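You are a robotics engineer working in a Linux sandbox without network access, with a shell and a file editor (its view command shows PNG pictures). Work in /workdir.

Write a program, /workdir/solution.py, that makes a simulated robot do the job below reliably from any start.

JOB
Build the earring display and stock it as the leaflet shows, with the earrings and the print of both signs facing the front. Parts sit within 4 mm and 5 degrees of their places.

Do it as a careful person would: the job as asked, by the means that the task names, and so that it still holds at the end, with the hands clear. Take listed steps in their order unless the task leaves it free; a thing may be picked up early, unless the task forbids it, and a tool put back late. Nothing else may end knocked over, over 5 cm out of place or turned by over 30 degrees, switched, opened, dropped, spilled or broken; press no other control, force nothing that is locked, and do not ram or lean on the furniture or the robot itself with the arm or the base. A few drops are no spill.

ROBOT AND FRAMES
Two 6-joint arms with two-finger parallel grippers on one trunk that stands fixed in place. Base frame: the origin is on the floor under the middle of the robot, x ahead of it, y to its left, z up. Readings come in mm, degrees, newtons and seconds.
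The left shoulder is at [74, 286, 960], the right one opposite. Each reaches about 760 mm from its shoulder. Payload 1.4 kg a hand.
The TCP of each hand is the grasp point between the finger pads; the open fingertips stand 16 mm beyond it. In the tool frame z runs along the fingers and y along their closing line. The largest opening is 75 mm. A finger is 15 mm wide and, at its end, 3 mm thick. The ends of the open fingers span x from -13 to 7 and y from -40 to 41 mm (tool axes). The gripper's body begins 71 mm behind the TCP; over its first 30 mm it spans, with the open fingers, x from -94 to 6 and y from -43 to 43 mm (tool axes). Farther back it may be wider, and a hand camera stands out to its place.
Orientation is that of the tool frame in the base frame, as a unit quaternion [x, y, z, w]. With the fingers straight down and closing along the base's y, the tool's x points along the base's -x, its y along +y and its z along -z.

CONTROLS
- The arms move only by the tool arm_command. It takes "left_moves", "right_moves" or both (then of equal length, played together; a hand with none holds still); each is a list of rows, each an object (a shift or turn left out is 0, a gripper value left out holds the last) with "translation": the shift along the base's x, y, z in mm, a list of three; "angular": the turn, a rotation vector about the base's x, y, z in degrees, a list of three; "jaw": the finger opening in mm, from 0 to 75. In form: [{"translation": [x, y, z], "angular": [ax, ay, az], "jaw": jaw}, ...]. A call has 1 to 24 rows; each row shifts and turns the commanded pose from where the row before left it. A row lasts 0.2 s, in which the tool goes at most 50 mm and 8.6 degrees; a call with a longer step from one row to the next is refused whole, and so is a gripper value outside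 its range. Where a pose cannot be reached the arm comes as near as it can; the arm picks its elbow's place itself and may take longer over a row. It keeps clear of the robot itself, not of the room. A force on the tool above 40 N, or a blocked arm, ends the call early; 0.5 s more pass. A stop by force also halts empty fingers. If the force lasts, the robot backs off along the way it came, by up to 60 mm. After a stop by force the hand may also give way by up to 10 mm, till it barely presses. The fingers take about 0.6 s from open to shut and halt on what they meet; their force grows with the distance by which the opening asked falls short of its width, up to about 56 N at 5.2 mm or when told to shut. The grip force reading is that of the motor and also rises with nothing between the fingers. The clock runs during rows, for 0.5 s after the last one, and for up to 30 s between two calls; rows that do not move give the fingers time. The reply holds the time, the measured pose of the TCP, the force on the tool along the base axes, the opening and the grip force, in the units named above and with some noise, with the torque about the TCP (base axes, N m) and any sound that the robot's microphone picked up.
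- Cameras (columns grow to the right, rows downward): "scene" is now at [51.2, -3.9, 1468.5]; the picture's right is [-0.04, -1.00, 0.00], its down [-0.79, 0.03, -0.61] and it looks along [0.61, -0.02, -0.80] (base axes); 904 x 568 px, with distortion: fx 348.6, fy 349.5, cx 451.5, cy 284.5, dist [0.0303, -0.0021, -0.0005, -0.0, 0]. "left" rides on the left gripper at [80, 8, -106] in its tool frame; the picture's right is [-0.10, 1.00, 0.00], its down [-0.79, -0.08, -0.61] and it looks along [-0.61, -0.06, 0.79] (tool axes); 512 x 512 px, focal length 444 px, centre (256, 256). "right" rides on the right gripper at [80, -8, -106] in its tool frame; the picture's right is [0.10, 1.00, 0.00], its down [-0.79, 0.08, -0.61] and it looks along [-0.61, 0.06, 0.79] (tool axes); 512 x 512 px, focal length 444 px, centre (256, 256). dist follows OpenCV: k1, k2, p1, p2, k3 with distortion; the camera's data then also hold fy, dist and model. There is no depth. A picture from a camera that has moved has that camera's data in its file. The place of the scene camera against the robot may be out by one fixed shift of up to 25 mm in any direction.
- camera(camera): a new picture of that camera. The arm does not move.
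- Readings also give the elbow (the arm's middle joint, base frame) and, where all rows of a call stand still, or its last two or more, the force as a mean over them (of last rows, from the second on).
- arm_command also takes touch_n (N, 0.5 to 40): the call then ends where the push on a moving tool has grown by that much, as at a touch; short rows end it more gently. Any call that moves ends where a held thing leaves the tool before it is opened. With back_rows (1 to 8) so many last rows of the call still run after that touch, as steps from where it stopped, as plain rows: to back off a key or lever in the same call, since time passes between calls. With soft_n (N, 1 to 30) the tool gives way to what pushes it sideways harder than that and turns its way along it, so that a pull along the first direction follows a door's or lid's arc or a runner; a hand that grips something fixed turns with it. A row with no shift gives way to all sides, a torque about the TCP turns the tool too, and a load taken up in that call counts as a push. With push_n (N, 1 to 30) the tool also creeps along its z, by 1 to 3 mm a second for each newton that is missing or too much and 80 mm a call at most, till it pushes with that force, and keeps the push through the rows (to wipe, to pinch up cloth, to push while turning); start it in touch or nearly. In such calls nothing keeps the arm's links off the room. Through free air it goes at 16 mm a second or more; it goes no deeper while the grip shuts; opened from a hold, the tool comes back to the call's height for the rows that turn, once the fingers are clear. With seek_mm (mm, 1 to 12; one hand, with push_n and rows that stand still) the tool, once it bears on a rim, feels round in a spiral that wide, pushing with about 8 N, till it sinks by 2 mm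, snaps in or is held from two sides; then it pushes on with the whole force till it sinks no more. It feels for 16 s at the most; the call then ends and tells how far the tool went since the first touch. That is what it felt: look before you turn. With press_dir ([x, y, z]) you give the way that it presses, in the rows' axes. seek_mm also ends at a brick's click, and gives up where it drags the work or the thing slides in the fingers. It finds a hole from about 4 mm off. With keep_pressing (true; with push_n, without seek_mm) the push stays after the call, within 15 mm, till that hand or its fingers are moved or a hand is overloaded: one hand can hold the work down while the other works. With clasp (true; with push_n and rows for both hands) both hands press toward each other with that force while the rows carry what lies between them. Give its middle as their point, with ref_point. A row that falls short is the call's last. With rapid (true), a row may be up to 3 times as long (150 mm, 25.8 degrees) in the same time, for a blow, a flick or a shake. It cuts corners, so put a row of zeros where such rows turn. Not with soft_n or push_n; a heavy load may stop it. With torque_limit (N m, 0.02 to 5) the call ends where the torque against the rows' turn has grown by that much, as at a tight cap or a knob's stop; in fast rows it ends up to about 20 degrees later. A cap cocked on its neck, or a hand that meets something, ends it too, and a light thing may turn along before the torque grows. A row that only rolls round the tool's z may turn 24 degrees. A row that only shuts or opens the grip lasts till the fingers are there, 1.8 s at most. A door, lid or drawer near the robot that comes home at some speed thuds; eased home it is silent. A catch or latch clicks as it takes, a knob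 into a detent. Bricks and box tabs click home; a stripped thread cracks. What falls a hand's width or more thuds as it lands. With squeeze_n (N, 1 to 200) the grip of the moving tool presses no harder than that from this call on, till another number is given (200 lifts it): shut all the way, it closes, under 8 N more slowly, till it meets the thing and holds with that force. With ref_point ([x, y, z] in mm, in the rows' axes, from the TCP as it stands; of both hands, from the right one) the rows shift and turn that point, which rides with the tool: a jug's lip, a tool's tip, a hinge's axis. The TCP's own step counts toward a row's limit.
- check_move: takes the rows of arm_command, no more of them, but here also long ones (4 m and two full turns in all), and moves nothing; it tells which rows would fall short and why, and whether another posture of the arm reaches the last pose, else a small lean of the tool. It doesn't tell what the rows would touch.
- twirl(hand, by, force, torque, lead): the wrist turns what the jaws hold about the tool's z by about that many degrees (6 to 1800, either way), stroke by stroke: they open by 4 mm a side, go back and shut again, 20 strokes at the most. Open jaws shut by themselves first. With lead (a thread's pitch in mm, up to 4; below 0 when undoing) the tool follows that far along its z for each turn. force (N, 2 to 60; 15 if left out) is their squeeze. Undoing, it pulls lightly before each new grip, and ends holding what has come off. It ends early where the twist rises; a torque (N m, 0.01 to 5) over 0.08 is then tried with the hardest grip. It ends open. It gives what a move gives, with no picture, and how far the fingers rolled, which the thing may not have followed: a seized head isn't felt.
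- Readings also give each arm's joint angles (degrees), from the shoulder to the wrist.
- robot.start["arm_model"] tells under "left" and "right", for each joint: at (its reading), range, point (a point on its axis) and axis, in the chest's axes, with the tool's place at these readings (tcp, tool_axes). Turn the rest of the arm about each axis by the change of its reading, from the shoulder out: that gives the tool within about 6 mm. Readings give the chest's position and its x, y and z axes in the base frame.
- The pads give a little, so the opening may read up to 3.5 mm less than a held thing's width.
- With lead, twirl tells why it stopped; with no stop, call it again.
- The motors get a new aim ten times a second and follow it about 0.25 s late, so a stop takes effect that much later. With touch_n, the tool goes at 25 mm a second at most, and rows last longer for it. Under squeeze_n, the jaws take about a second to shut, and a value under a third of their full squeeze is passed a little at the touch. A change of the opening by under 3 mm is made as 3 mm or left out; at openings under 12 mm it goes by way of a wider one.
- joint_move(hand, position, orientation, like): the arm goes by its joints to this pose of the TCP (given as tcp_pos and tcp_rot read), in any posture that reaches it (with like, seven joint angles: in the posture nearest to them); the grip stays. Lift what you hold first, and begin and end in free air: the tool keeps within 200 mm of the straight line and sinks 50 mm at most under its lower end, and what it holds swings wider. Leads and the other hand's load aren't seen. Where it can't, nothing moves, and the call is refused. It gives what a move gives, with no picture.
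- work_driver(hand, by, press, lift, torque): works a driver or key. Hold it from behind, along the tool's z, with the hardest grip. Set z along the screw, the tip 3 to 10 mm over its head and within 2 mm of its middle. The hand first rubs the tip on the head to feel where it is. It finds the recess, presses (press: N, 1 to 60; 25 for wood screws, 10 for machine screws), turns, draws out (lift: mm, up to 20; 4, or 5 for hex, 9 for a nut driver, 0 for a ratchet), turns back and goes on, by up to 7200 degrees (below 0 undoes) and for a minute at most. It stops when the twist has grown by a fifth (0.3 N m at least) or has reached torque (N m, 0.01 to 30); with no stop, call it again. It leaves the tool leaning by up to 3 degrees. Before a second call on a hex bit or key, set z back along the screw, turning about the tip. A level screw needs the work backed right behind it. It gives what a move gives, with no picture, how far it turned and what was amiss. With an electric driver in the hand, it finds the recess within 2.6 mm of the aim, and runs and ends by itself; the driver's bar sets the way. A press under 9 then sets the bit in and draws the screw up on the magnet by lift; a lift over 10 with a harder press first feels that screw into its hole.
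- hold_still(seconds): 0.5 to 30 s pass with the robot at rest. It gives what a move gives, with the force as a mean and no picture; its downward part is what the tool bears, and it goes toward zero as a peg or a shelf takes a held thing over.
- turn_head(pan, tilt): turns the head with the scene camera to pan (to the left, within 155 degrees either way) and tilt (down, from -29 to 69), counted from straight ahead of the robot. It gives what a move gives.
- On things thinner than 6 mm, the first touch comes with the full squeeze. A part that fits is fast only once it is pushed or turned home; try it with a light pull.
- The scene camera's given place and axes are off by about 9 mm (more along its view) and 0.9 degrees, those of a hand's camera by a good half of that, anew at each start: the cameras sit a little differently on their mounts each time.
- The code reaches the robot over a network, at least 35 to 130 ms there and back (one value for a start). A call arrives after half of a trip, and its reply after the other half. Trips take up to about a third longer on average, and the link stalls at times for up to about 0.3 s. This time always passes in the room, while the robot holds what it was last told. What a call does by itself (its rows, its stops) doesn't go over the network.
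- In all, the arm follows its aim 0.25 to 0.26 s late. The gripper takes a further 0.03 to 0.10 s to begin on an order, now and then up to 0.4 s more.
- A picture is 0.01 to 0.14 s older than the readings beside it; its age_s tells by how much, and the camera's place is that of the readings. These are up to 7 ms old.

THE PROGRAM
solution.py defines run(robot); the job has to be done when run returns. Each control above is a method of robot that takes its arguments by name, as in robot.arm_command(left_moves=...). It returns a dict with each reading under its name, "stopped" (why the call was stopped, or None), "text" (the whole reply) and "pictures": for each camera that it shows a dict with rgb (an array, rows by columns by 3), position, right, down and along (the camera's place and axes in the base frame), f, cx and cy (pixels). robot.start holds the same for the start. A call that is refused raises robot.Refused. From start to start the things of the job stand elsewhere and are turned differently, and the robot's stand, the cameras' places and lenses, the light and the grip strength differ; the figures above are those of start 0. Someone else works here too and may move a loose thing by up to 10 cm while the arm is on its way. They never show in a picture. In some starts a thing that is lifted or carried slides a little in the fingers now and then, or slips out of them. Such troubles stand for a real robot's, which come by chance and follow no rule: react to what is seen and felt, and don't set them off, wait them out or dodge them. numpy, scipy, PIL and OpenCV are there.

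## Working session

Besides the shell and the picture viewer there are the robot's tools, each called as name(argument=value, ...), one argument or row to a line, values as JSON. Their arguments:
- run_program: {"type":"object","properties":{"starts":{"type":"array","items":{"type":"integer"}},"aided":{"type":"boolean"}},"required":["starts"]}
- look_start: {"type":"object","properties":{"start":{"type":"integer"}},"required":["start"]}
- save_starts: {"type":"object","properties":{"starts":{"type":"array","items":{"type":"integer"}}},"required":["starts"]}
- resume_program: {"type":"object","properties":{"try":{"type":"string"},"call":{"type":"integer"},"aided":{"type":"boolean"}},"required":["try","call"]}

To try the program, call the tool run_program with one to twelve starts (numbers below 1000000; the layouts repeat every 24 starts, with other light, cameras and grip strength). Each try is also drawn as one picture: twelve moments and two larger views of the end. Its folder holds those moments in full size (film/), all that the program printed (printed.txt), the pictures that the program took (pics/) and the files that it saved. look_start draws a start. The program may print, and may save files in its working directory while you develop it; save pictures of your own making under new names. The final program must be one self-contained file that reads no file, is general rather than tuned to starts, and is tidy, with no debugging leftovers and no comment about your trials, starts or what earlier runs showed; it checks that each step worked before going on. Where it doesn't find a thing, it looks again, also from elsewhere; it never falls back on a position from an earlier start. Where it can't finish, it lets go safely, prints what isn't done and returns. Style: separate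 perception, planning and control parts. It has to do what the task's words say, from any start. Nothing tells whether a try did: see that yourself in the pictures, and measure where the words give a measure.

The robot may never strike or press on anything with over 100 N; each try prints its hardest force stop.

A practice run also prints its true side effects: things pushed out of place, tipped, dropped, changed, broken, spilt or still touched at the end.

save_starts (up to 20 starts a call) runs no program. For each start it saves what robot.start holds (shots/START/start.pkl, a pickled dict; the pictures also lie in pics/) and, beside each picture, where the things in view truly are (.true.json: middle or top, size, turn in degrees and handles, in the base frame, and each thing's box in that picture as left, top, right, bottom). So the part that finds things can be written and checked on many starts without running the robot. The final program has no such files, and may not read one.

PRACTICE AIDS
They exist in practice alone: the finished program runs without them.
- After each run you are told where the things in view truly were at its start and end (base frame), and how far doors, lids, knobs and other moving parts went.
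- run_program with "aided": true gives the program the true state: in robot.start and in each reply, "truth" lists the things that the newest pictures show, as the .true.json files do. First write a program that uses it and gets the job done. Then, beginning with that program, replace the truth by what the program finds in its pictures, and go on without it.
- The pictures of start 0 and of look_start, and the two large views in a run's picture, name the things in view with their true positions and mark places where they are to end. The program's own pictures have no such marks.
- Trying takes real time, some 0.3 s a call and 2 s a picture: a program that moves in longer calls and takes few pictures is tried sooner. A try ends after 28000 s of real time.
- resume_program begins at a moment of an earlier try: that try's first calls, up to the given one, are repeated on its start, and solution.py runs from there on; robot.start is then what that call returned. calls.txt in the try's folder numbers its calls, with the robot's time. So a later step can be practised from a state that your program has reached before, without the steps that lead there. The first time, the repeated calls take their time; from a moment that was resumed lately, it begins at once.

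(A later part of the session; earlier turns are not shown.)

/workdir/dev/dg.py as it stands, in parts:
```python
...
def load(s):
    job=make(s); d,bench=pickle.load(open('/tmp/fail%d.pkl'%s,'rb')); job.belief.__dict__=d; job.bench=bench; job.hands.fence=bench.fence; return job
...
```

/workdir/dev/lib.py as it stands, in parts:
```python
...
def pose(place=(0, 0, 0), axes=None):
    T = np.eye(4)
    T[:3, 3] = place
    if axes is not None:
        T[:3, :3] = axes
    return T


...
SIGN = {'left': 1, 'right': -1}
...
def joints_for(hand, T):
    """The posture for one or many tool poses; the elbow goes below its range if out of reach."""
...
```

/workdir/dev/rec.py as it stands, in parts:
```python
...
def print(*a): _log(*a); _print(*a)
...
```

View /workdir/runs/025_start13/film.png

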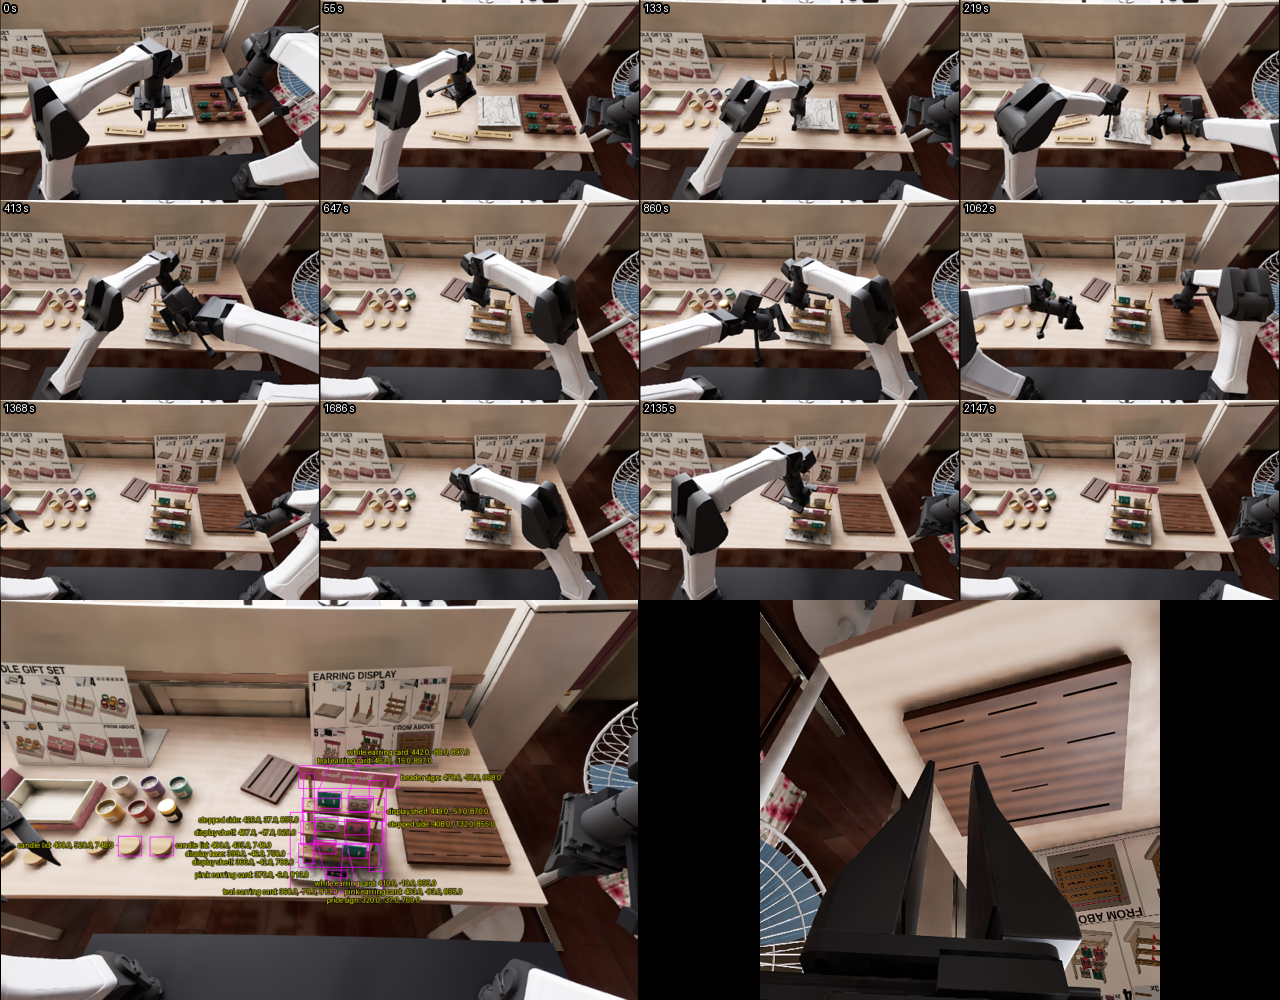

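```bash
cd /workdir/dev; sed -n '277,480p' ../runs/025*/say.txt | cut -c1-120 | sed -E 's/T\[[0-9,-]*\]\/-?[0-9]+//; s/ +/ /g; s/lean card [0-9]//' | awk '{ if ($2=="STAND"||$2=="LEANS"||$1=="Setback:") printf "\n"; printf "%s | ", $0 }' | cut -c1-420
```

```text
1000 LEANS [5.7, 5.8, 6.3, 5.6, 5.5, 6.3] ['/6', '/6', '/6', '/6', '/6', '/6'] | 
1000 STAND card 1 right 1.07 1 [2.1,-16.2,67.5] [-0.1,0.1,-1.] | 1005  5.84 /6 | 1007  6.01 /6 | 1009  5.85 /6 | 1011  -1.82 /2 | 1011 pushed 0.18 0.38 [-0.4,-10.9,2.,2.2,-0.3,1.] | 1014  1.75 /1 | 
1014 STAND card 2 right 0.72 1 [0.,-16.1,66.9] [0.,0.1,-1.] | 1017  5.99 /6 | 1019  6.38 /6 | 1021  6.13 /6 | 1023  -1.91 /2 | 1023 pushed 0.22 0.29 [-1.6,-10.5,3.4,2.7,0.,-0.1] | 1026  -2.42 /3 | 
1026 STAND card 6 right 0.61 1 [0.,-16.1,66.9] [0.,0.1,-1.] | 1029  6.58 /6 | 1031  6.79 /6 | 1033  6.88 /6 | 1035  0.02 /1 | 1035 pushed -1.16 2.22 [0.,-9.1,2.7,2.8,0.,0.5] | 1037  -4.43 /6 | 1037 pushed 0.98 -2.23 [-0.7,-11.1,2.8,3.4,0.2,0.3] | 1040  -4.31 /6 | 
1040 STAND card 3 right 0.54 1 [0.,-16.1,66.9] [0.,0.1,-1.] | 1043  6.74 /6 | 1045  6.62 /6 | 1047  6.57 /6 | 1049  1.68 /1 | 1049 pushed -2.87 3.88 [-2.7,-7.7,1.7,2.2,-0.2,0.3] | 1051  -0.03 /1 | 1051 pushed -1.31 2.17 [-2.5,-9.1,2.4,2.6,-0.2,0.3] | 1053  -1.15 /1 | 1053 pushed -0.68 1.05 [-2.1,-9.7,2.4,2.7,-0.1,0.3] | 1056  0.07 /0 | 
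1056 STAND card 5 right 0.63 1 [0.,-16.1,66.9] [0.,0.1,-1.] | 1059  6.69 /6 | 1061  6.85 /6 | 1063  6.86 /6 | 1065  -1.89 /3 | 1065 pushed 0.28 0.31 [-2.,-10.4,3.7,3.1,-0.2,0.1] | 1068  -1.93 /3 | 
1068 STAND card 4 right 0.55 1 [0.,-16.1,66.9] [0.,0.1,-1.] | 1071  6.73 /6 | 1073  6.65 /6 | 1075  6.64 /6 | 1077  0.41 /0 | 1077 pushed -1.39 2.61 [1.1,-9.,2.4,2.5,0.2,0.3] | 1079  -2.35 /3 | 1079 pushed 0.94 -0.15 [1.2,-11.2,2.3,3.1,0.3,0.4] | 1082  -2.34 /3 | 
1086 LEANS [6.3, -2.4, 0.7, -2.7, -2.3, -4.7] ['/6', '/3', '/0', '/3', '/3', '/6'] | 
1086 STAND card 1 right 1.19 1 [2.1,-16.2,67.5] [-0.1,0.1,-1.] | 1090  6.87 /6 | 1092  6.82 /6 | 1094  6.72 /6 | 1096  1.24 /0 | 1096 pushed -1.83 3.44 [-3.,-8.5,4.2,2.2,-0.3,-0.2] | 1098  -4.68 /6 | 1098 pushed 1.03 -2.48 [-2.,-11.2,4.1,3.,-0.6,0.1] | 1101  -4.29 /6 | 
1101 STAND card 6 left 2.35 -1 [0.,11.9,66.9] [0.,0.1,-1.] | 1106  -5.44 /6 | 1108  -5.38 /6 | 1110  -5.37 /6 | 1113  2.63 /2 | 1113 pushed -1.57 -0.43 [4.2,-7.6,-4.,1.9,0.2,0.3] | 1116  2.66 /2 | 
1119 LEANS [-3.9, 7.3, 6.6, 6.3, 6.7, 6.8] ['/6', '/6', '/6', '/6', '/6', '/6'] | 
1119 STAND card 2 right 0.86 1 [0.,-16.1,66.9] [0.,0.1,-1.] | 1123  7.45 /6 | 1125  7.41 /6 | 1127  7.17 /6 | 1130  -3.92 /6 | 1130 pushed 1.37 -1.72 [-4.8,-12.8,-5.9,3.4,-1.,0.1] | 1133  -4.05 /6 | 
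1133 STAND card 1 left 3.46 -1 [0.,7.9,65.7] [0.,0.4,-0.9] | 1138  -4.11 /6 | 1140  None /6 | 1142  None /6 | 1146  None /6 | 1146 pushed 6.48 -3.48 [2.6,-9.2,3.9,1.8,0.3,-0.] | 1149  None /6 | 
1149 STAND card 6 right 0.63 1 [0.,-16.1,66.9] [0.,0.1,-1.] | 1154  6.92 /6 | 1156  6.97 /6 | 1158  7.12 /6 | 1161  -1.61 /2 | 1161 pushed -0.41 0.59 [-1.3,-9.7,4.2,2.8,-0.,0.2] | 1164  1.61 /0 | 
1164 STAND card 3 right 0.55 1 [0.,-16.1,66.9] [0.,0.1,-1.] | 1167  6.55 /6 | 1169  6.51 /6 | 1171  6.49 /6 | 1175  -0.07 /0 | 1175 pushed -1.05 2.13 [-2.7,-9.9,-2.8,3.4,-0.6,0.4] | 1177  -2.07 /2 | 1177 pushed 0.73 0.13 [-4.1,-11.6,-2.7,3.8,-0.9,0.4] | 1180  -6.12 /6 | 
1180 STAND card 4 right 0.56 1 [0.,-16.1,66.9] [0.,0.1,-1.] | 1183  6.90 /6 | 1185  6.71 /6 | 1187  6.56 /6 | 1189  -4.72 /6 | 1189 pushed 1.23 -2.52 [-1.1,-11.5,2.7,3.1,-0.2,0.2] | 1192  -5.29 /6 | 
1192 STAND card 5 right 0.63 1 [0.,-16.1,66.9] [0.,0.1,-1.] | 1195  6.75 /6 | 1197  6.94 /6 | 1199  6.79 /6 | 1201  -2.01 /3 | 1201 pushed 0.34 0.19 [-1.,-10.5,3.9,3.,-0.3,0.2] | 1204  -2.05 /3 | 
1212 LEANS [6.9, None, -5.3, -5.6, -1.8, 0.7] ['/6', '/6', '/6', '/6', '/3', '/0'] | 
1212 STAND card 1 right 1.22 1 [2.1,-16.2,67.5] [-0.1,0.1,-1.] | 1217  7.04 /6 | 1219  7.07 /6 | 1221  7.02 /6 | 1224  -4.33 /6 | 1224 pushed 1.84 -2.13 [-3.9,-13.4,-6.8,3.7,-0.7,-0.1] | 1227  -4.43 /6 | 
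1227 STAND card 2 right 3.05 -1 [0.,9.9,66.4] [0.,0.3,-1.] | 1230  -4.52 /6 | 1232  -4.52 /6 | 1234  None /6 | 1236  7.11 /6 | 1236 pushed 4.99 -4.91 [6.,10.5,2.9,-2.9,1.1,-0.4] | 1239  6.95 /6 | 
1239 STAND card 3 right 2.35 -1 [0.,11.9,66.9] [0.,0.1,-1.] | 1242  -5.66 /6 | 1244  -5.42 /6 | 1246  None /6 | 1248  6.77 /6 | 1248 pushed 2.46 -4.57 [7.,10.4,2.9,-2.9,1.1,-0.1] | 1251  6.55 /6 | 
1251 STAND card 4 right 2.31 -1 [0.,14.,67.] [0.,0.,-1.] | 1254  -4.51 /6 | 1256  -5.19 /6 | 1258  -5.08 /6 | 1260  None /6 | 1260 pushed 3.33 -0.33 [5.3,12.4,3.4,-3.2,1.4,0.4] | 1263  6.76 /6 | 
1267 LEANS [-4.1, 7.3, 6.8, 6.4, -2.0, 1.3] ['/6', '/6', '/6', '/6', '/3', '/0'] | 
1267 STAND card 1 left 3.45 -1 [0.,7.9,65.7] [0.,0.4,-0.9] | 1271  -4.17 /6 | 1273  6.82 /5 | 
1273 STAND card 2 right 0.77 1 [0.,-16.1,66.9] [0.,0.1,-1.] | 1278  6.79 /6 | 1280  6.82 /6 | 1282  6.56 /6 | 1285  0.76 /0 | 1285 pushed -1.61 2.96 [-3.9,-8.6,4.1,2.6,-0.3,-0.2] | 1287  -5.11 /6 | 1287 pushed 1.13 -2.91 [-5.8,-11.,4.9,3.3,-0.7,-0.1] | 1290  -4.36 /6 | 
1290 STAND card 3 right 0.55 1 [0.,-16.1,66.9] [0.,0.1,-1.] | 1293  6.46 /6 | 1295  6.42 /6 | 1297  6.20 /6 | 1299  0.07 /0 | 1299 pushed -0.82 2.27 [-3.6,-9.4,4.1,2.4,-0.4,0.] | 1301  0.04 /0 | 1301 pushed -0.68 2.24 [-3.6,-9.5,4.4,2.4,-0.4,0.1] | 1303  -0.11 /0 | 1303 pushed -0.51 2.09 [-3.5,-9.7,4.6,2.4,-0.5,0.1] | 1306  5.98 /6 | 
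1306 STAND card 4 right 0.55 1 [0.,-16.1,66.9] [0.,0.1,-1.] | 1309  6.83 /6 | 1311  6.77 /6 | 1313  6.57 /6 | 1316  0.08 /1 | 1316 pushed -0.85 2.28 [-1.,-9.2,4.6,2.7,-0.2,0.1] | 1318  -0.28 /1 | 1318 pushed -0.55 1.92 [-1.2,-9.5,4.6,2.8,-0.3,0.1] | 1320  -0.57 /1 | 1320 pushed -0.23 1.63 [-1.4,-9.8,4.7,2.8,-0.4,0.1] | 1323  1.34 /1 | 
Setback: some cards keep leaning. | 
1332 LEANS [7.2, -4.2, 6.3, 1.8, -1.8, 0.3] ['/6', '/6', '/6', '/1', '/3', '/0'] | 
1332 STAND card 1 right 1.22 1 [2.1,-16.2,67.5] [-0.1,0.1,-1.] | 1336  6.91 /6 | 1338  7.07 /6 | 1340  7.06 /6 | 1343  -1.67 /3 | 1343 pushed 1.12 0.53 [-4.8,-12.2,-4.3,3.8,-0.9,-0.5] | 1346  -1.64 /3 | 
1346 STAND card 2 right 3.04 -1 [0.,9.9,66.4] [0.,0.3,-1.] | 1349  -4.38 /6 | 1351  None /6 | 1353  None /6 | 1356  -3.10 /4 | 1356 pushed -2.64 5.30 [3.1,4.4,-3.2,-0.8,-0.,-0.2] | 1358  2.55 /1 | 1358 pushed 0.35 -0.35 [5.1,7.1,-4.3,-1.6,0.4,-0.4] | 1361  2.56 /1 | 
1361 STAND card 3 right 0.55 1 [0.,-16.1,66.9] [0.,0.1,-1.] | 1364  6.39 /6 | 1366  6.04 /6 | 1368  5.81 /6 | 1372  -3.56 /3 | 1372 pushed 2.36 -1.36 [-4.9,-12.8,1.4,3.2,-0.8,-0.1] | 1375  -3.68 /3 | 
1380 LEANS [-1.6, 2.8, -3.1, 0.7, -1.7, 0.3] ['/3', '/1', '/3', '/0', '/3', '/0'] | end t=2147 | 
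```

```bash
cd /workdir/dev; sed -n '41,65p;108,191p;229,274p' ../runs/025*/say.txt | sed -E 's/ +/ /g' | cut -c1-150
```

```text
160 INSTALL shelf 2 left 3.96 -1 [-2.1,0.,17.7] [0.1,0.,-1.]
173 closed 35.30 49.70 [-0.6,0.6,0.3,0.,-0.3,0.2]
176 held 35.30 [-0.7,-0.1,0.5,-0.,-0.4,0.1]
181 high [-1.1,3.5,36.2] [-1.5,3.2,54.6] [-3.2,-6.2,-0.3] lean [-1.,-3.1]
184 hover [-3.5,2.7,18.1] [-5.6,3.8,37.1] [-3.9,-6.4,0.2] lean [-0.5,0.1]
187 land [-3.9,2.6,12.1] [-5.2,2.3,29.7] [-3.9,-5.9,-0.3] lean [-0.2,-0.1]
190 sweep [0.5,-0.7,6.8] [-0.4,-3.5,21.8] [-4.6,-5.,-1.1] lean [0.4,-0.1]
193 hover [2.1,-1.9,7.1] [-1.8,1.4,19.6] [-4.,-4.3,1.] lean [-2.,-0.]
196 land [2.2,-2.5,5.2] [-2.1,1.2,12.4] [-4.5,-2.5,1.1] lean [-2.8,0.6]
199 sweep [1.8,-2.1,3.7] [-0.8,-0.9,6.] [-3.5,-0.8,0.4] lean [-2.6,-1.5]
202 press [1.7,-1.7,2.8] [-0.6,-0.7,0.5] [0.1,0.8,0.3] lean [-0.6,0.1]
205 press [1.8,-1.6,2.9] [-0.4,-1.9,0.8] [0.,0.7,-0.1] lean [-1.9,-1.]
208 press [1.8,-1.7,2.8] [-0.3,-1.9,0.9] [0.,0.6,-0.1] lean [-2.2,-1.5]
211 press [1.8,-1.7,2.7] [-0.3,-2.,0.9] [0.,0.6,-0.1] lean [-2.3,-1.5]
Setback: the shelf 2 does not go home.
222 high [-0.8,2.9,35.6] [-3.4,3.7,56.4] [-4.2,-7.,0.] lean [-2.5,-0.9]
225 hover [-4.8,0.5,17.4] [-7.3,0.9,36.2] [-4.2,-6.4,-0.1] lean [-2.6,-0.8]
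228 land [-4.1,1.4,12.6] [-6.4,0.7,30.5] [-4.1,-6.,-0.4] lean [-2.5,-0.7]
231 sweep [1.7,-0.7,8.3] [-0.3,-3.3,27.5] [-4.7,-6.5,-1.1] lean [-1.1,-0.4]
234 hover [0.3,0.3,7.5] [-2.2,3.6,22.4] [-4.1,-5.1,0.9] lean [-2.6,-0.5]
237 land [0.8,-0.6,5.6] [-1.7,2.3,12.2] [-4.1,-2.3,0.9] lean [-3.3,-0.]
240 sweep [0.9,-0.2,2.] [-0.6,-0.1,3.7] [-3.7,-0.6,0.] lean [-4.2,-2.]
243 press [1.2,0.,1.3] [-0.5,0.4,0.6] [0.3,0.2,0.1] lean [-5.2,-2.9]
246 upright [1.9,-0.7,1.4] [0.2,0.5,0.3] [-0.1,0.4,0.4] lean [-2.6,-0.2]
251 DONE [2.2,-0.7,0.5] [-0.4,0.7,-0.2] [-0.2,0.2,0.5] -1.40 T[365,-43,786]/-96/0
404 INSTALL card 3 right 2.76 1 [0.,0.,61.] [0.,0.,-1.]
414 closed 1.10 49.70 [0.9,0.,0.,0.4,0.2,0.4]
417 held 1.10 [0.9,0.8,-0.4,-0.8,0.4,1.]
421 high [-5.2,-0.4,34.5] [-4.2,-1.,44.9] [-0.3,10.8,0.6] lean [0.1,0.3]
424 hover [-7.,0.4,14.9] [-6.,0.4,25.5] [0.,11.1,0.1] lean [0.2,0.3]
427 land [-7.1,-0.8,9.4] [-6.,-0.8,20.] [-0.2,11.1,-0.] lean [0.2,0.2]
430 sweep [-7.4,-0.8,9.5] [-6.3,-0.9,20.6] [-0.2,11.6,0.2] lean [0.3,0.3]
433 sweep [-3.8,1.3,5.4] [-2.8,1.5,16.] [0.1,11.1,-0.2] lean [0.3,0.3]
436 sink [-5.6,1.3,1.9] [-4.,0.8,14.9] [0.3,13.7,0.4] lean [0.3,0.3]
439 level [-2.2,1.5,8.5] [-2.2,1.2,9.8] [0.4,1.4,0.2] lean [0.1,0.3]
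442 hover [-7.4,-0.1,14.1] [-6.4,-0.5,24.9] [-0.,11.3,0.4] lean [0.1,0.3]
445 land [-5.3,0.,9.1] [-4.2,0.4,20.1] [0.1,11.6,-0.4] lean [0.2,0.3]
448 sweep [-5.3,0.,9.2] [-4.2,0.1,20.1] [0.1,11.5,-0.] lean [0.3,0.6]
451 sweep [-4.8,0.,9.4] [-3.7,0.,20.3] [0.3,11.4,-0.] lean [0.2,0.5]
454 sweep [-4.6,-0.1,9.3] [-3.5,0.2,20.3] [-0.2,11.5,-0.3] lean [0.1,0.5]
458 hover [-5.4,1.5,16.5] [-4.3,1.6,27.7] [0.,11.7,-0.2] lean [0.2,0.5]
461 land [-6.5,1.1,3.4] [-5.5,0.8,14.2] [0.2,11.3,0.2] lean [0.1,0.5]
464 sink [-6.3,1.1,0.6] [-4.7,0.5,13.8] [0.3,13.9,0.6] lean [0.2,0.6]
467 level [-0.5,1.2,1.8] [-0.4,0.3,1.3] [0.3,-0.5,1.] lean [1.3,1.7]
472 DONE T[398,-83,855]/-97/6
472 INSTALL card 6 right 3.14 1 [0.,0.,61.] [0.,0.,-1.]
481 closed 1.10 50.20 [-1.7,0.1,1.4,-0.2,-0.3,-0.6]
484 held 1.10 [-1.3,0.8,1.1,-0.6,0.3,1.]
490 high [-2.4,1.7,37.3] [-1.7,1.2,46.2] [0.7,9.3,0.4] lean [0.1,0.]
493 hover [-4.3,0.3,16.] [-3.3,0.2,26.8] [0.2,11.3,0.1] lean [0.1,0.]
496 land [-4.9,2.,6.1] [-3.9,2.2,16.7] [0.3,11.1,-0.3] lean [0.,-0.]
499 sink [-4.7,2.2,3.7] [-3.1,1.7,16.7] [0.5,13.7,0.5] lean [0.,0.]
502 level [-2.5,2.1,11.2] [-2.5,1.7,12.6] [0.7,1.5,0.4] lean [-0.1,-0.1]
505 hover [-7.7,-0.8,14.] [-6.7,-0.7,24.4] [-0.3,10.9,-0.1] lean [0.1,0.]
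508 land [-7.3,-0.3,13.2] [-6.2,-0.5,24.3] [0.2,11.7,0.2] lean [0.1,0.]
511 sweep [-6.7,2.2,6.] [-5.6,2.,16.9] [0.1,11.4,0.2] lean [0.1,0.]
514 sink [-6.7,2.2,3.7] [-5.1,1.8,16.9] [0.6,13.9,0.4] lean [0.1,-0.]
517 level [-1.7,2.2,11.8] [-1.7,1.8,13.] [0.9,1.2,0.4] lean [-0.1,-0.2]
520 hover [-7.2,-0.,15.] [-6.2,-0.2,25.4] [0.,10.9,0.2] lean [0.1,-0.]
523 land [-7.1,0.7,13.5] [-5.9,0.5,25.] [0.4,12.1,0.2] lean [0.1,0.]
526 sweep [-7.3,0.6,13.7] [-6.2,0.9,24.8] [0.2,11.6,-0.4] lean [0.2,-0.1]
529 sweep [-7.3,0.6,13.7] [-6.2,0.4,24.8] [0.4,11.6,0.2] lean [0.,-0.2]
532 sweep [-7.,-3.3,13.5] [-5.9,-3.1,24.3] [-0.3,11.3,-0.2] lean [-0.1,-0.2]
536 hover [-9.1,-0.8,16.9] [-8.,-1.2,27.9] [-0.3,11.6,0.4] lean [0.2,-0.1]
539 land [-7.9,2.,6.9] [-6.8,1.9,18.1] [0.6,11.8,0.1] lean [0.3,-0.]
542 sweep [-8.,2.,6.6] [-7.,1.8,17.2] [0.4,11.1,0.2] lean [0.1,-0.2]
545 sweep [-8.5,2.,6.9] [-7.4,1.9,18.] [0.6,11.6,0.1] lean [-0.2,-0.5]
548 sweep [-8.8,2.,4.6] [-7.8,1.6,15.1] [0.3,10.9,0.4] lean [-0.3,-0.4]
551 sink [-8.3,2.2,4.3] [-6.7,2.,17.6] [0.9,14.,0.1] lean [0.2,-0.1]
554 level [-0.3,2.1,12.1] [-0.3,2.,12.7] [0.7,0.6,0.1] lean [0.1,-0.1]
557 hover [-7.6,0.7,14.9] [-6.6,0.3,25.7] [-0.,11.2,0.4] lean [0.1,-0.2]
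560 land [-6.5,2.2,6.6] [-5.4,2.2,17.4] [0.9,11.4,-0.] lean [0.2,-0.3]
563 sweep [-6.5,2.3,6.3] [-5.4,2.1,17.4] [0.2,11.7,0.2] lean [0.1,-0.2]
566 sink [-6.3,2.4,3.6] [-4.6,2.,17.3] [0.7,14.4,0.3] lean [0.2,0.]
569 level [-3.1,2.4,11.7] [-3.1,1.9,13.] [0.8,1.4,0.5] lean [0.1,-0.4]
Setback: the card 6 does not go home.
579 high [-7.7,1.6,32.7] [-6.5,1.9,44.1] [0.1,12.,-0.3] lean [0.,-0.]
582 hover [-5.6,1.9,15.1] [-4.5,2.4,26.3] [0.4,11.7,-0.5] lean [-0.,-0.]
585 land [-4.5,2.,8.6] [-3.5,1.5,19.] [0.3,10.9,0.5] lean [-0.1,-0.]
588 sweep [-4.8,1.9,8.1] [-3.7,1.3,19.] [0.6,11.5,0.6] lean [-0.2,-0.1]
591 sweep [-4.6,1.9,8.7] [-3.5,1.4,19.1] [0.5,11.,0.5] lean [-0.2,-0.1]
594 sweep [-5.,1.9,8.] [-3.8,1.4,19.4] [0.5,12.,0.5] lean [-0.3,-0.2]
598 hover [-4.6,2.,14.2] [-3.6,2.6,24.8] [0.,11.1,-0.6] lean [-0.,0.]
601 land [-6.5,2.,8.5] [-5.4,1.2,19.5] [0.4,11.5,0.7] lean [-0.3,-0.2]
604 sweep [-6.8,2.,8.7] [-5.7,1.3,20.] [0.3,11.8,0.6] lean [-0.5,-0.4]
607 sweep [-6.9,2.,8.7] [-5.8,1.2,19.5] [0.3,11.3,0.8] lean [-0.6,-0.5]
610 sweep [-6.8,1.9,8.9] [-5.7,1.2,19.8] [0.6,11.5,0.7] lean [-0.9,-1.]
614 hover [-10.9,1.6,17.] [-9.6,1.5,28.7] [0.1,12.2,0.2] lean [-0.,-0.1]
617 land [-11.1,0.6,17.2] [-9.7,-0.3,29.2] [0.9,12.6,0.8] lean [0.,0.]
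620 sweep [-11.1,0.5,18.2] [-10.,0.2,29.3] [0.7,11.7,0.2] lean [-0.2,-0.2]
623 sweep [-11.5,0.3,17.7] [-10.3,0.6,29.1] [0.5,11.9,-0.3] lean [-0.8,-0.8]
626 sweep [-11.6,0.2,17.9] [-10.5,0.1,28.7] [0.5,11.4,0.] lean [-0.3,-0.2]
630 hover [-8.,-1.1,18.1] [-6.7,-1.5,29.7] [-0.,12.2,0.3] lean [-0.1,-0.1]
633 land [-8.2,-0.3,17.6] [-6.9,0.2,29.4] [0.2,12.3,-0.5] lean [-0.,-0.]
636 sweep [-7.9,-0.,18.3] [-6.8,-0.3,29.3] [0.4,11.5,0.2] lean [-0.1,-0.1]
639 sweep [-9.1,1.9,8.7] [-7.9,0.9,19.9] [0.3,11.7,1.1] lean [-0.,-0.1]
642 sweep [-9.7,1.9,7.1] [-8.5,1.1,18.4] [-0.,11.8,0.9] lean [-0.5,-0.5]
646 hover [-9.7,1.9,11.1] [-8.6,1.8,22.1] [0.,11.5,0.1] lean [-0.1,-0.1]
649 land [-7.4,1.8,9.3] [-6.2,1.6,20.4] [0.3,11.6,0.2] lean [-0.1,-0.1]
652 sweep [-7.4,1.8,8.8] [-6.2,1.6,20.1] [0.3,11.8,0.2] lean [-0.7,-0.7]
655 sweep [-7.9,1.8,6.3] [-6.8,1.2,17.3] [0.1,11.6,0.6] lean [-1.1,-1.1]
658 sink [-7.7,1.8,5.2] [-6.1,1.3,18.3] [0.6,13.9,0.5] lean [-0.1,-0.1]
661 level [-5.6,1.8,11.5] [-5.6,1.1,13.3] [1.2,1.9,0.6] lean [-0.3,-0.2]
664 hover [-6.6,-2.5,11.2] [-5.6,-2.8,21.5] [-0.9,10.8,0.4] lean [-0.1,-0.2]
667 land [-6.3,-0.5,8.3] [-5.2,0.,19.4] [0.3,11.7,-0.5] lean [-0.1,-0.1]
670 sweep [-3.9,1.7,2.9] [-2.8,1.8,13.5] [0.2,11.1,-0.2] lean [-0.1,-0.1]
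673 sink [-6.1,1.7,0.7] [-4.5,1.6,13.8] [0.2,13.8,0.1] lean [-0.1,-0.1]
676 level [0.3,1.8,-0.6] [0.3,1.1,-0.2] [0.4,0.4,0.7] lean [-0.4,-0.4]
681 DONE T[407,-9,855]/-97/6
829 INSTALL header right 5.19 1 [6.1,0.,40.1] [-0.4,-0.,-0.9]
840 closed 4.00 49.90 [1.2,0.2,2.2,0.1,-0.3,0.4]
843 held 4.00 [1.5,0.3,3.,0.2,-2.9,0.2]
847 high [-11.3,0.6,35.4] [6.9,2.,51.6] [2.7,5.5,-0.6] lean [-0.,5.6]
850 look 0.62 s3.1 header=0.75/96 side 1=0.67/92 side 2=0.23/50 BAD
850 hover [2.4,1.7,21.4] [20.3,2.7,34.6] [2.9,4.4,-0.4] lean [-0.,5.6]
Setback: the header is not seen over its place.
859 high [-3.,-4.5,33.1] [9.3,0.6,46.1] [2.7,4.3,-1.8] lean [0.4,4.7]
862 hover [3.7,2.2,24.1] [12.8,1.2,39.2] [2.9,5.1,0.2] lean [0.5,4.1]
865 land [6.2,3.2,17.3] [13.1,2.8,31.6] [3.5,4.8,-0.] lean [-0.3,3.]
868 sweep [10.3,3.2,16.2] [12.7,0.8,31.1] [3.,5.,0.7] lean [-1.7,0.9]
871 sweep [-2.3,-3.,3.1] [2.8,-1.8,15.2] [1.4,4.1,-0.4] lean [-2.2,1.2]
874 sweep [-5.3,-0.5,5.3] [-2.7,-0.7,17.6] [2.,4.1,-0.] lean [0.6,3.]
877 hover [-3.1,-0.6,6.1] [0.3,1.4,22.3] [3.2,5.4,-0.8] lean [0.5,2.9]
880 land [-0.7,-0.6,1.7] [1.8,1.5,5.9] [2.7,1.4,-0.8] lean [1.,3.3]
883 press [-2.3,-1.2,-6.2] [1.3,-0.5,-7.1] [-0.3,-0.3,-0.2] lean [0.8,3.3]
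886 press [-1.4,-1.1,2.2] [1.5,-0.3,1.2] [0.2,-0.3,-0.3] lean [1.1,3.4]
889 upright [-1.8,-1.1,0.6] [0.3,-0.1,1.3] [0.2,0.2,-0.3] lean [-0.3,1.6]
894 DONE [-2.1,-1.7,0.8] [0.1,0.2,0.8] [-0.5,0.,-0.6] 1.90 T[478,-54,958]/-96/0
896 DONE [-2.4,-1.6,0.8] [-0.1,0.3,1.] [-0.1,0.,-0.6] 1.83 T[478,-54,958]/-96/0
Setback: the header does not sit right.
901 INSTALL header right 4.88 1 [7.9,0.,39.9] [-0.5,-0.,-0.8]
912 closed 4.00 49.90 [2.7,0.9,3.3,-0.4,0.6,0.4]
915 held 4.00 [1.8,0.5,2.1,0.3,4.1,0.1]
919 high [7.1,0.4,37.7] [9.8,3.,37.] [3.1,-0.3,-0.9] lean [0.8,0.3]
922 hover [1.4,1.4,23.6] [4.6,1.6,37.6] [3.2,4.7,-0.2] lean [0.9,0.3]
925 land [3.,3.4,17.1] [5.9,4.5,29.7] [3.4,4.3,-0.5] lean [0.8,0.1]
928 sweep [-1.9,-3.8,8.] [-0.2,-3.7,21.4] [1.6,4.5,-0.1] lean [0.8,-0.2]
931 sweep [2.,11.2,9.3] [7.,9.4,19.5] [4.3,3.5,0.5] lean [0.6,0.6]
935 hover [0.5,-0.2,23.] [5.3,-0.5,36.8] [3.,4.6,-0.] lean [0.4,0.2]
938 land [-1.4,1.4,5.2] [3.1,0.9,16.8] [1.9,3.9,0.1] lean [0.9,0.6]
941 hover [-1.8,-0.5,5.] [2.8,1.3,19.9] [2.8,5.,-0.7] lean [0.1,-0.2]
944 land [-4.7,-1.6,2.3] [-1.1,0.3,5.6] [2.4,1.1,-0.7] lean [1.1,0.7]
947 press [-4.9,-1.6,2.] [-1.9,-0.5,0.7] [-0.1,-0.4,-0.4] lean [2.4,1.7]
950 hover [-2.9,-1.4,14.] [0.3,-0.4,19.3] [-0.4,1.8,-0.3] lean [3.3,2.7]
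953 land [-0.1,-1.2,10.9] [2.3,-2.9,17.4] [-0.4,2.2,0.6] lean [3.7,2.8]
956 sweep [-0.6,-1.4,6.4] [1.,-2.2,14.8] [-1.1,2.8,0.3] lean [2.4,1.2]
959 hover [-1.4,-1.6,1.9] [0.6,-2.8,15.3] [-0.2,4.5,0.4] lean [1.2,0.]
962 land [-1.6,-1.7,6.6] [0.5,-2.,15.5] [-0.5,3.,0.1] lean [0.5,-0.5]
965 sweep [-1.4,-0.6,6.7] [-0.2,-1.5,15.4] [-0.,2.9,0.3] lean [-0.8,-2.]
968 sweep [-2.2,-1.5,7.2] [-0.2,-1.5,15.4] [-0.5,2.8,0.] lean [-0.7,-1.7]
971 sweep [-1.7,-1.2,6.3] [-0.9,-1.4,15.3] [-0.2,3.,0.1] lean [-1.8,-3.2]
975 hover [-2.,-1.1,5.9] [-0.5,-1.7,16.3] [0.1,3.5,0.2] lean [-0.9,-2.1]
978 land [-1.2,-0.8,1.2] [-0.1,-0.3,1.2] [-0.4,-0.,-0.2] lean [1.5,0.2]
981 upright [-1.1,-1.2,1.4] [0.2,-0.,0.] [-0.8,-0.5,-0.4] lean [0.8,-0.4]
986 DONE [-1.2,-1.3,1.3] [-0.,-0.3,-0.] [-0.1,-0.4,-0.3] 0.50 T[478,-54,958]/-96/0
```

```bash
cd /workdir/dev; cat > c1.py <<'E'
from lib import *
import glob
run=glob.glob('../runs/%s*'%sys.argv[1])[0]; h=sys.argv[2]; a,b=int(sys.argv[3]),int(sys.argv[4])
L=pickle.load(open(run+'/log.pkl','rb')); import pickle
cmd=None
def Q(r):
    an,s=r[h+'_joint angles'],SIGN[h]; return np.array([-s*an[0],an[1],an[3],an[4],s*(an[5]-90),-s*an[6]])
for n,name,kw,r in L:
    if name!='arm_command': continue
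    if cmd is None: cmd=pose(r[h+'_tcp_pos'],Rotation.from_quat(r[h+'_tcp_rot']).as_matrix()) if h+'_moves' not in kw else None
    if cmd is None: continue
    for row in kw.get(h+'_moves',[]):
        cmd=pose(cmd[:3,3]+row.get('translation',(0,0,0)),Rotation.from_rotvec(row.get('angular',(0,0,0)),degrees=True).as_matrix()@cmd[:3,:3])
    if a<=n<=b and h+'_moves' in kw: print(n,len(kw[h+'_moves']),np.array(r[h+'_tcp_pos']),'cmd-read',cmd[:3,3]-r[h+'_tcp_pos'],'dq',joints_for(h,cmd)-Q(r),'F',r[h+'_force'],r['stopped'] or '')
E
python3 c1.py 025 right 575 680; python3 - <<'E'
import pickle
L=pickle.load(open('/workdir/runs/025_start13/log.pkl','rb'))
for n,name,kw,r in L:
    if n==615: print(r['text'])
E
```

```text
576 21 [409.5  -7.  923.6] cmd-read [-0.17  0.41  6.91] dq [-0.23 -1.39  0.74 -0.52  0.84 -0.53] F [5.4, 3.6, 0.9] 
580 5 [408.1  -7.4 906.9] cmd-read [-2.6  -0.08 -7.79] dq [0.21 0.97 0.1  0.14 0.1  0.17] F [4.3, 3.0, 3.1] 
583 6 [406.4  -6.8 897. ] cmd-read [ -4.29  -0.22 -12.62] dq [ 0.14  1.3   0.76 -0.31  0.49  0.22] F [1.4, -0.5, 2.6] 
586 11 [405.9  -6.  895.6] cmd-read [ -5.14   2.37 -10.3 ] dq [ 0.05  1.56 -0.28  0.35  1.48  0.77] F [-6.0, -6.3, 1.8] 
589 11 [406.9  -7.1 895.3] cmd-read [ -7.69   3.08 -11.15] dq [ 0.32  1.56 -0.13  0.46  1.51  0.95] F [-3.5, -3.7, 2.0] 
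592 11 [408.2  -8.1 895.6] cmd-read [ -3.15   0.07 -12.08] dq [-0.32  1.73 -0.32  0.28  1.37  0.61] F [-3.4, -1.5, 2.7] 
595 3 [410.3  -8.8 902.2] cmd-read [ 0.67 -2.08 -2.79] dq [-0.31  0.62 -0.42  0.32  0.02  0.48] F [2.0, 0.8, -0.9] 
596 2 [407.6  -5.9 902.2] cmd-read [-2.47  2.35 -2.67] dq [ 0.28  0.57 -0.42  0.31  0.22  0.24] F [-0.9, -1.1, -0.3] 
599 6 [406.3  -3.6 896.8] cmd-read [-5.71  3.1   1.16] dq [ 0.35 -0.21  0.12  0.45  1.21  0.03] F [5.1, 2.9, 1.7] 
602 11 [406.3  -3.1 896.4] cmd-read [ -7.45   2.13 -11.59] dq [ 0.31  1.52 -0.08  0.5   1.28  0.88] F [2.0, 0.7, 2.9] 
605 11 [406.   -2.1 895.8] cmd-read [ -7.15   1.95 -11.77] dq [0.22 1.42 0.22 0.19 1.48 0.95] F [0.0, -1.5, 2.6] 
608 11 [405.8  -2.  895.9] cmd-read [ -5.75   4.04 -12.22] dq [ 0.18  1.9  -0.57  0.42  1.49  0.9 ] F [-1.1, -2.0, 2.8] 
611 3 [408.7  -2.5 903.5] cmd-read [-1.25 -1.22 -4.47] dq [-0.32  1.05 -0.82  0.91  0.69  0.48] F [-5.0, -2.9, -1.5] 
612 1 [406.6  -0.5 905.9] cmd-read [-5.03  2.75  6.54] dq [ 0.44 -1.13  0.39  0.23  0.62  0.48] F [6.6, 6.6, 1.4] 
615 6 [404.7  -0.8 905.4] cmd-read [-3.57 -1.44 -8.81] dq [ 0.1   0.76  0.63  0.09  0.15 -0.1 ] F [-4.2, -2.3, 1.5] 
618 11 [405.3   0.9 903.9] cmd-read [ -5.09   0.45 -20.47] dq [ 0.21  2.34  0.56 -0.47  0.66  0.38] F [-7.0, -5.3, 4.5] 
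621 11 [405.4   2.2 904.1] cmd-read [ -5.1    3.38 -22.74] dq [ 0.14  2.32  1.16 -1.54  1.62 -0.05] F [-4.8, -4.2, 5.3] 
624 11 [405.1   1.9 904.2] cmd-read [ -4.1    1.56 -22.44] dq [ 0.27  2.63  0.53 -0.77  0.68 -0.47] F [-1.3, -2.8, 5.0] 
627 1 [407.   -0.  906.4] cmd-read [1.08 1.57 7.72] dq [-0.2  -0.57 -0.7   0.46  0.83 -0.08] F [5.2, 5.1, 0.4] 
628 2 [405.4  -4.8 905.9] cmd-read [0.87 0.8  4.11] dq [-0.27 -0.41 -0.32  0.13  0.66 -0.23] F [-2.5, -2.3, -2.3] 
631 6 [406.5  -4.8 904. ] cmd-read [ -2.23  -4.16 -24.32] dq [-0.19  2.68  1.01 -0.77 -0.03  0.01] F [-2.5, -2.5, 6.1] 
634 11 [404.8  -2.  905. ] cmd-read [ -2.56   1.11 -12.97] dq [ 0.25  0.88  1.39 -1.37  0.35 -0.23] F [6.4, 4.7, 7.1] 
637 11 [408.6  -3.  896.2] cmd-read [-4.02 -0.52 -3.59] dq [-0.17 -0.08  0.92 -0.26  0.96  0.7 ] F [0.4, 0.9, 2.7] 
640 11 [408.2  -2.2 895.3] cmd-read [ -3.84  -1.53 -13.12] dq [-0.24  1.61  0.15  0.13  0.84  1.17] F [-6.8, -6.8, 1.6] 
643 3 [409.9  -2.7 897.9] cmd-read [-0.14 -1.26  0.44] dq [-0.16  0.71 -1.35  1.34 -0.17  1.22] F [-5.5, -4.0, -1.7] 
644 2 [409.6  -3.8 900.9] cmd-read [-1.25 -1.98  8.73] dq [-0.11 -1.13 -0.09  0.68 -0.09  0.77] F [-1.4, -0.8, -0.8] 
647 6 [408.3  -6.3 899.5] cmd-read [-1.91 -3.2  -1.98] dq [-0.23  0.02  0.26  0.51  0.27  0.15] F [-0.5, 1.1, 1.0] 
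650 11 [406.5  -3.4 897.9] cmd-read [ -7.34   1.82 -12.03] dq [ 0.31  1.67 -0.18  0.67  1.04  0.88] F [-5.8, -5.7, 1.1] 
653 11 [406.6  -1.9 895.8] cmd-read [ -8.58   1.48 -11.15] dq [0.33 1.3  0.26 0.46 1.08 1.24] F [-6.9, -5.9, 0.2] 
656 8 [408.   -7.8 897. ] cmd-read [-3.92 -1.94 -1.69] dq [-0.26 -0.14  0.63  0.29  1.05  0.27] F [1.5, 1.0, 2.9] 
659 12 [406.4   3.6 898. ] cmd-read [ -5.3   -0.98 -23.94] dq [ 0.17  3.55 -0.67  0.65  0.35  0.91] F [-5.0, -4.9, 5.2] 
662 8 [405.2  -7.8 907.9] cmd-read [0.8  0.73 6.51] dq [-0.32 -1.01  0.38 -0.33  0.7  -0.23] F [-0.6, 0.7, -0.8] 
665 6 [406.5  -9.  905.1] cmd-read [-0.64 -1.99 -0.81] dq [-0.26 -0.1   0.3  -0.02  0.14  0.44] F [1.3, 1.8, 1.0] 
668 11 [408.4  -9.9 900.3] cmd-read [-3.18 -2.74  3.68] dq [-0.2  -0.59  0.14  0.99  0.45  0.08] F [5.0, 3.4, 0.1] 
671 8 [408.3 -11.7 898.3] cmd-read [-2.53 -1.06  4.57] dq [-0.19 -0.89  0.47  0.3   0.77 -0.04] F [3.6, 2.8, 0.6] 
674 12 [406.3  -0.3 890.3] cmd-read [ -4.61   2.55 -10.5 ] dq [ 0.35  1.67 -0.66  0.37  0.6   1.37] F [-6.0, -6.9, -0.2] 
677 1 [407.   -0.8 891.2] cmd-read [-1.53  1.09 -0.04] dq [ 0.01  0.07 -0.14  0.18  0.52  0.26] F [-0.1, -1.3, 0.2] 
678 1 [406.9  -1.1 888. ] cmd-read [-1.43  1.39  3.16] dq [ 0.01  0.07 -0.84  0.68  0.42  0.26] F [3.0, 2.1, 0.9] 
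679 6 [410.5   2.4 917.9] cmd-read [-5.16 -2.93 -3.69] dq [-0.01  1.07 -1.08  1.92  0.4   0.23] F [-5.2, -5.1, -1.9] 
time: 831.1
left_tcp_pos: [263.5, 60.9, 935.7]
left_tcp_rot: [-0.092, 0.91, -0.382, 0.134]
left_force: [1.4, -0.3, -0.4]
left_torque: [-0.02, 0.02, 0.03]
left_opening: 74.9
left_gripper_force: 0.1
left_joint angles: [30.9, -16.5, 0.0, 144.6, 9.5, 65.5, 52.2]
left_elbow: [13.1, 328.1, 1212.9]
right_tcp_pos: [404.7, -0.8, 905.4]
right_tcp_rot: [-0.641, 0.757, 0.078, 0.101]
right_force: [-4.2, -2.3, 1.5]
right_torque: [-0.03, -0.02, -0.05]
right_opening: 1.1
right_gripper_force: 49.7
right_joint angles: [41.2, 39.7, 0.0, 67.1, 61.3, 81.3, -38.4]
right_elbow: [202.0, -176.0, 1163.1]
right joints allow a turn about the tool's z of: [160.0, -80.0]
chest position: [-0.1, 0.1, 959.9]
chest axes: [[1.0, 0.0, 0.0], [0.0, 1.0, 0.0], [0.0, 0.0, 1.0]]
head pan, tilt: [0.0, 54.0]
```

View /workdir/runs/025_start13/fit0620.jpg

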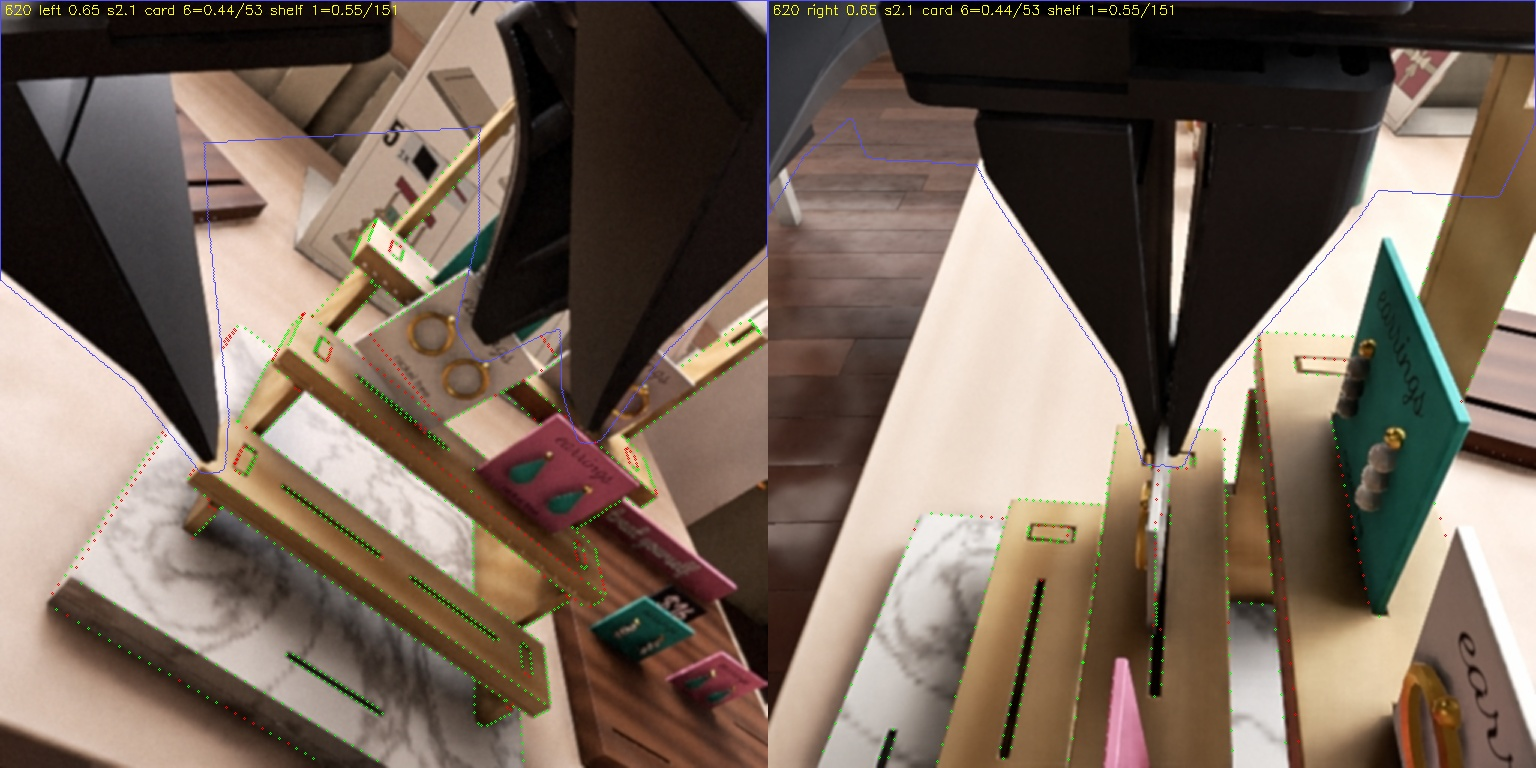

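```bash
cd /workdir/dev; cat rf.py; cat > z1.py <<'E'
from rf import *
run,n=sys.argv[1],int(sys.argv[2]); name=sys.argv[3]; k=5
B,views,subj,names=load(run,n)[:4]
E
python3 - <<'E'
import cv2,numpy as np
a=cv2.imread('/workdir/runs/025_start13/fit0673.jpg'); b=cv2.imread('/workdir/runs/025_start13/fit0499.jpg')
o=[cv2.resize(x[400:720,1060:1260],None,fx=2.6,fy=2.6,interpolation=cv2.INTER_CUBIC) for x in (a,b)]
cv2.imwrite('/tmp/s.png',np.hstack(o))
E
```

```text
from lib import *
import glob
from PIL import Image
def load(run,n):
    run=glob.glob('../runs/%s*'%run)[0]
    B=object.__new__(Belief); B.__dict__=pickle.load(open('%s/b%04d.pkl'%(run,n),'rb')); B.cov=B.cov.astype(float)
    subjects,names,share,count=pickle.load(open('%s/n%04d.pkl'%(run,n),'rb')); views=[]
    for k in range(n-count+1,n+1):
        f=glob.glob('%s/raw%04d_*.png'%(run,k))[0]; views.append(View(B,f[:-4].split('_')[-1],np.array(Image.open(f).convert('RGB'))))
    return B,views,list(subjects),[str(n) for n in names]
if __name__=='__main__':
    B,views,subjects,names=load(sys.argv[1],int(sys.argv[2])); ims=[]
    print([B.spread(n,views[0].frame) for n in subjects])
    for k in (1,1,2,4):
        b=B.copy(); b.cov=b.cov*k*k; t=time.time(); f=best_fit(b,views,names); print(k,'%.2f %.1f %.2fs'%(f.share(),f.surprise,time.time()-t),[gap(B.relative(n,views[0].frame),f.belief.relative(n,views[0].frame)) for n in subjects]); ims+=[draw_fit(v,[f],1) for v in views]
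    save_sheet(ims,4)
```

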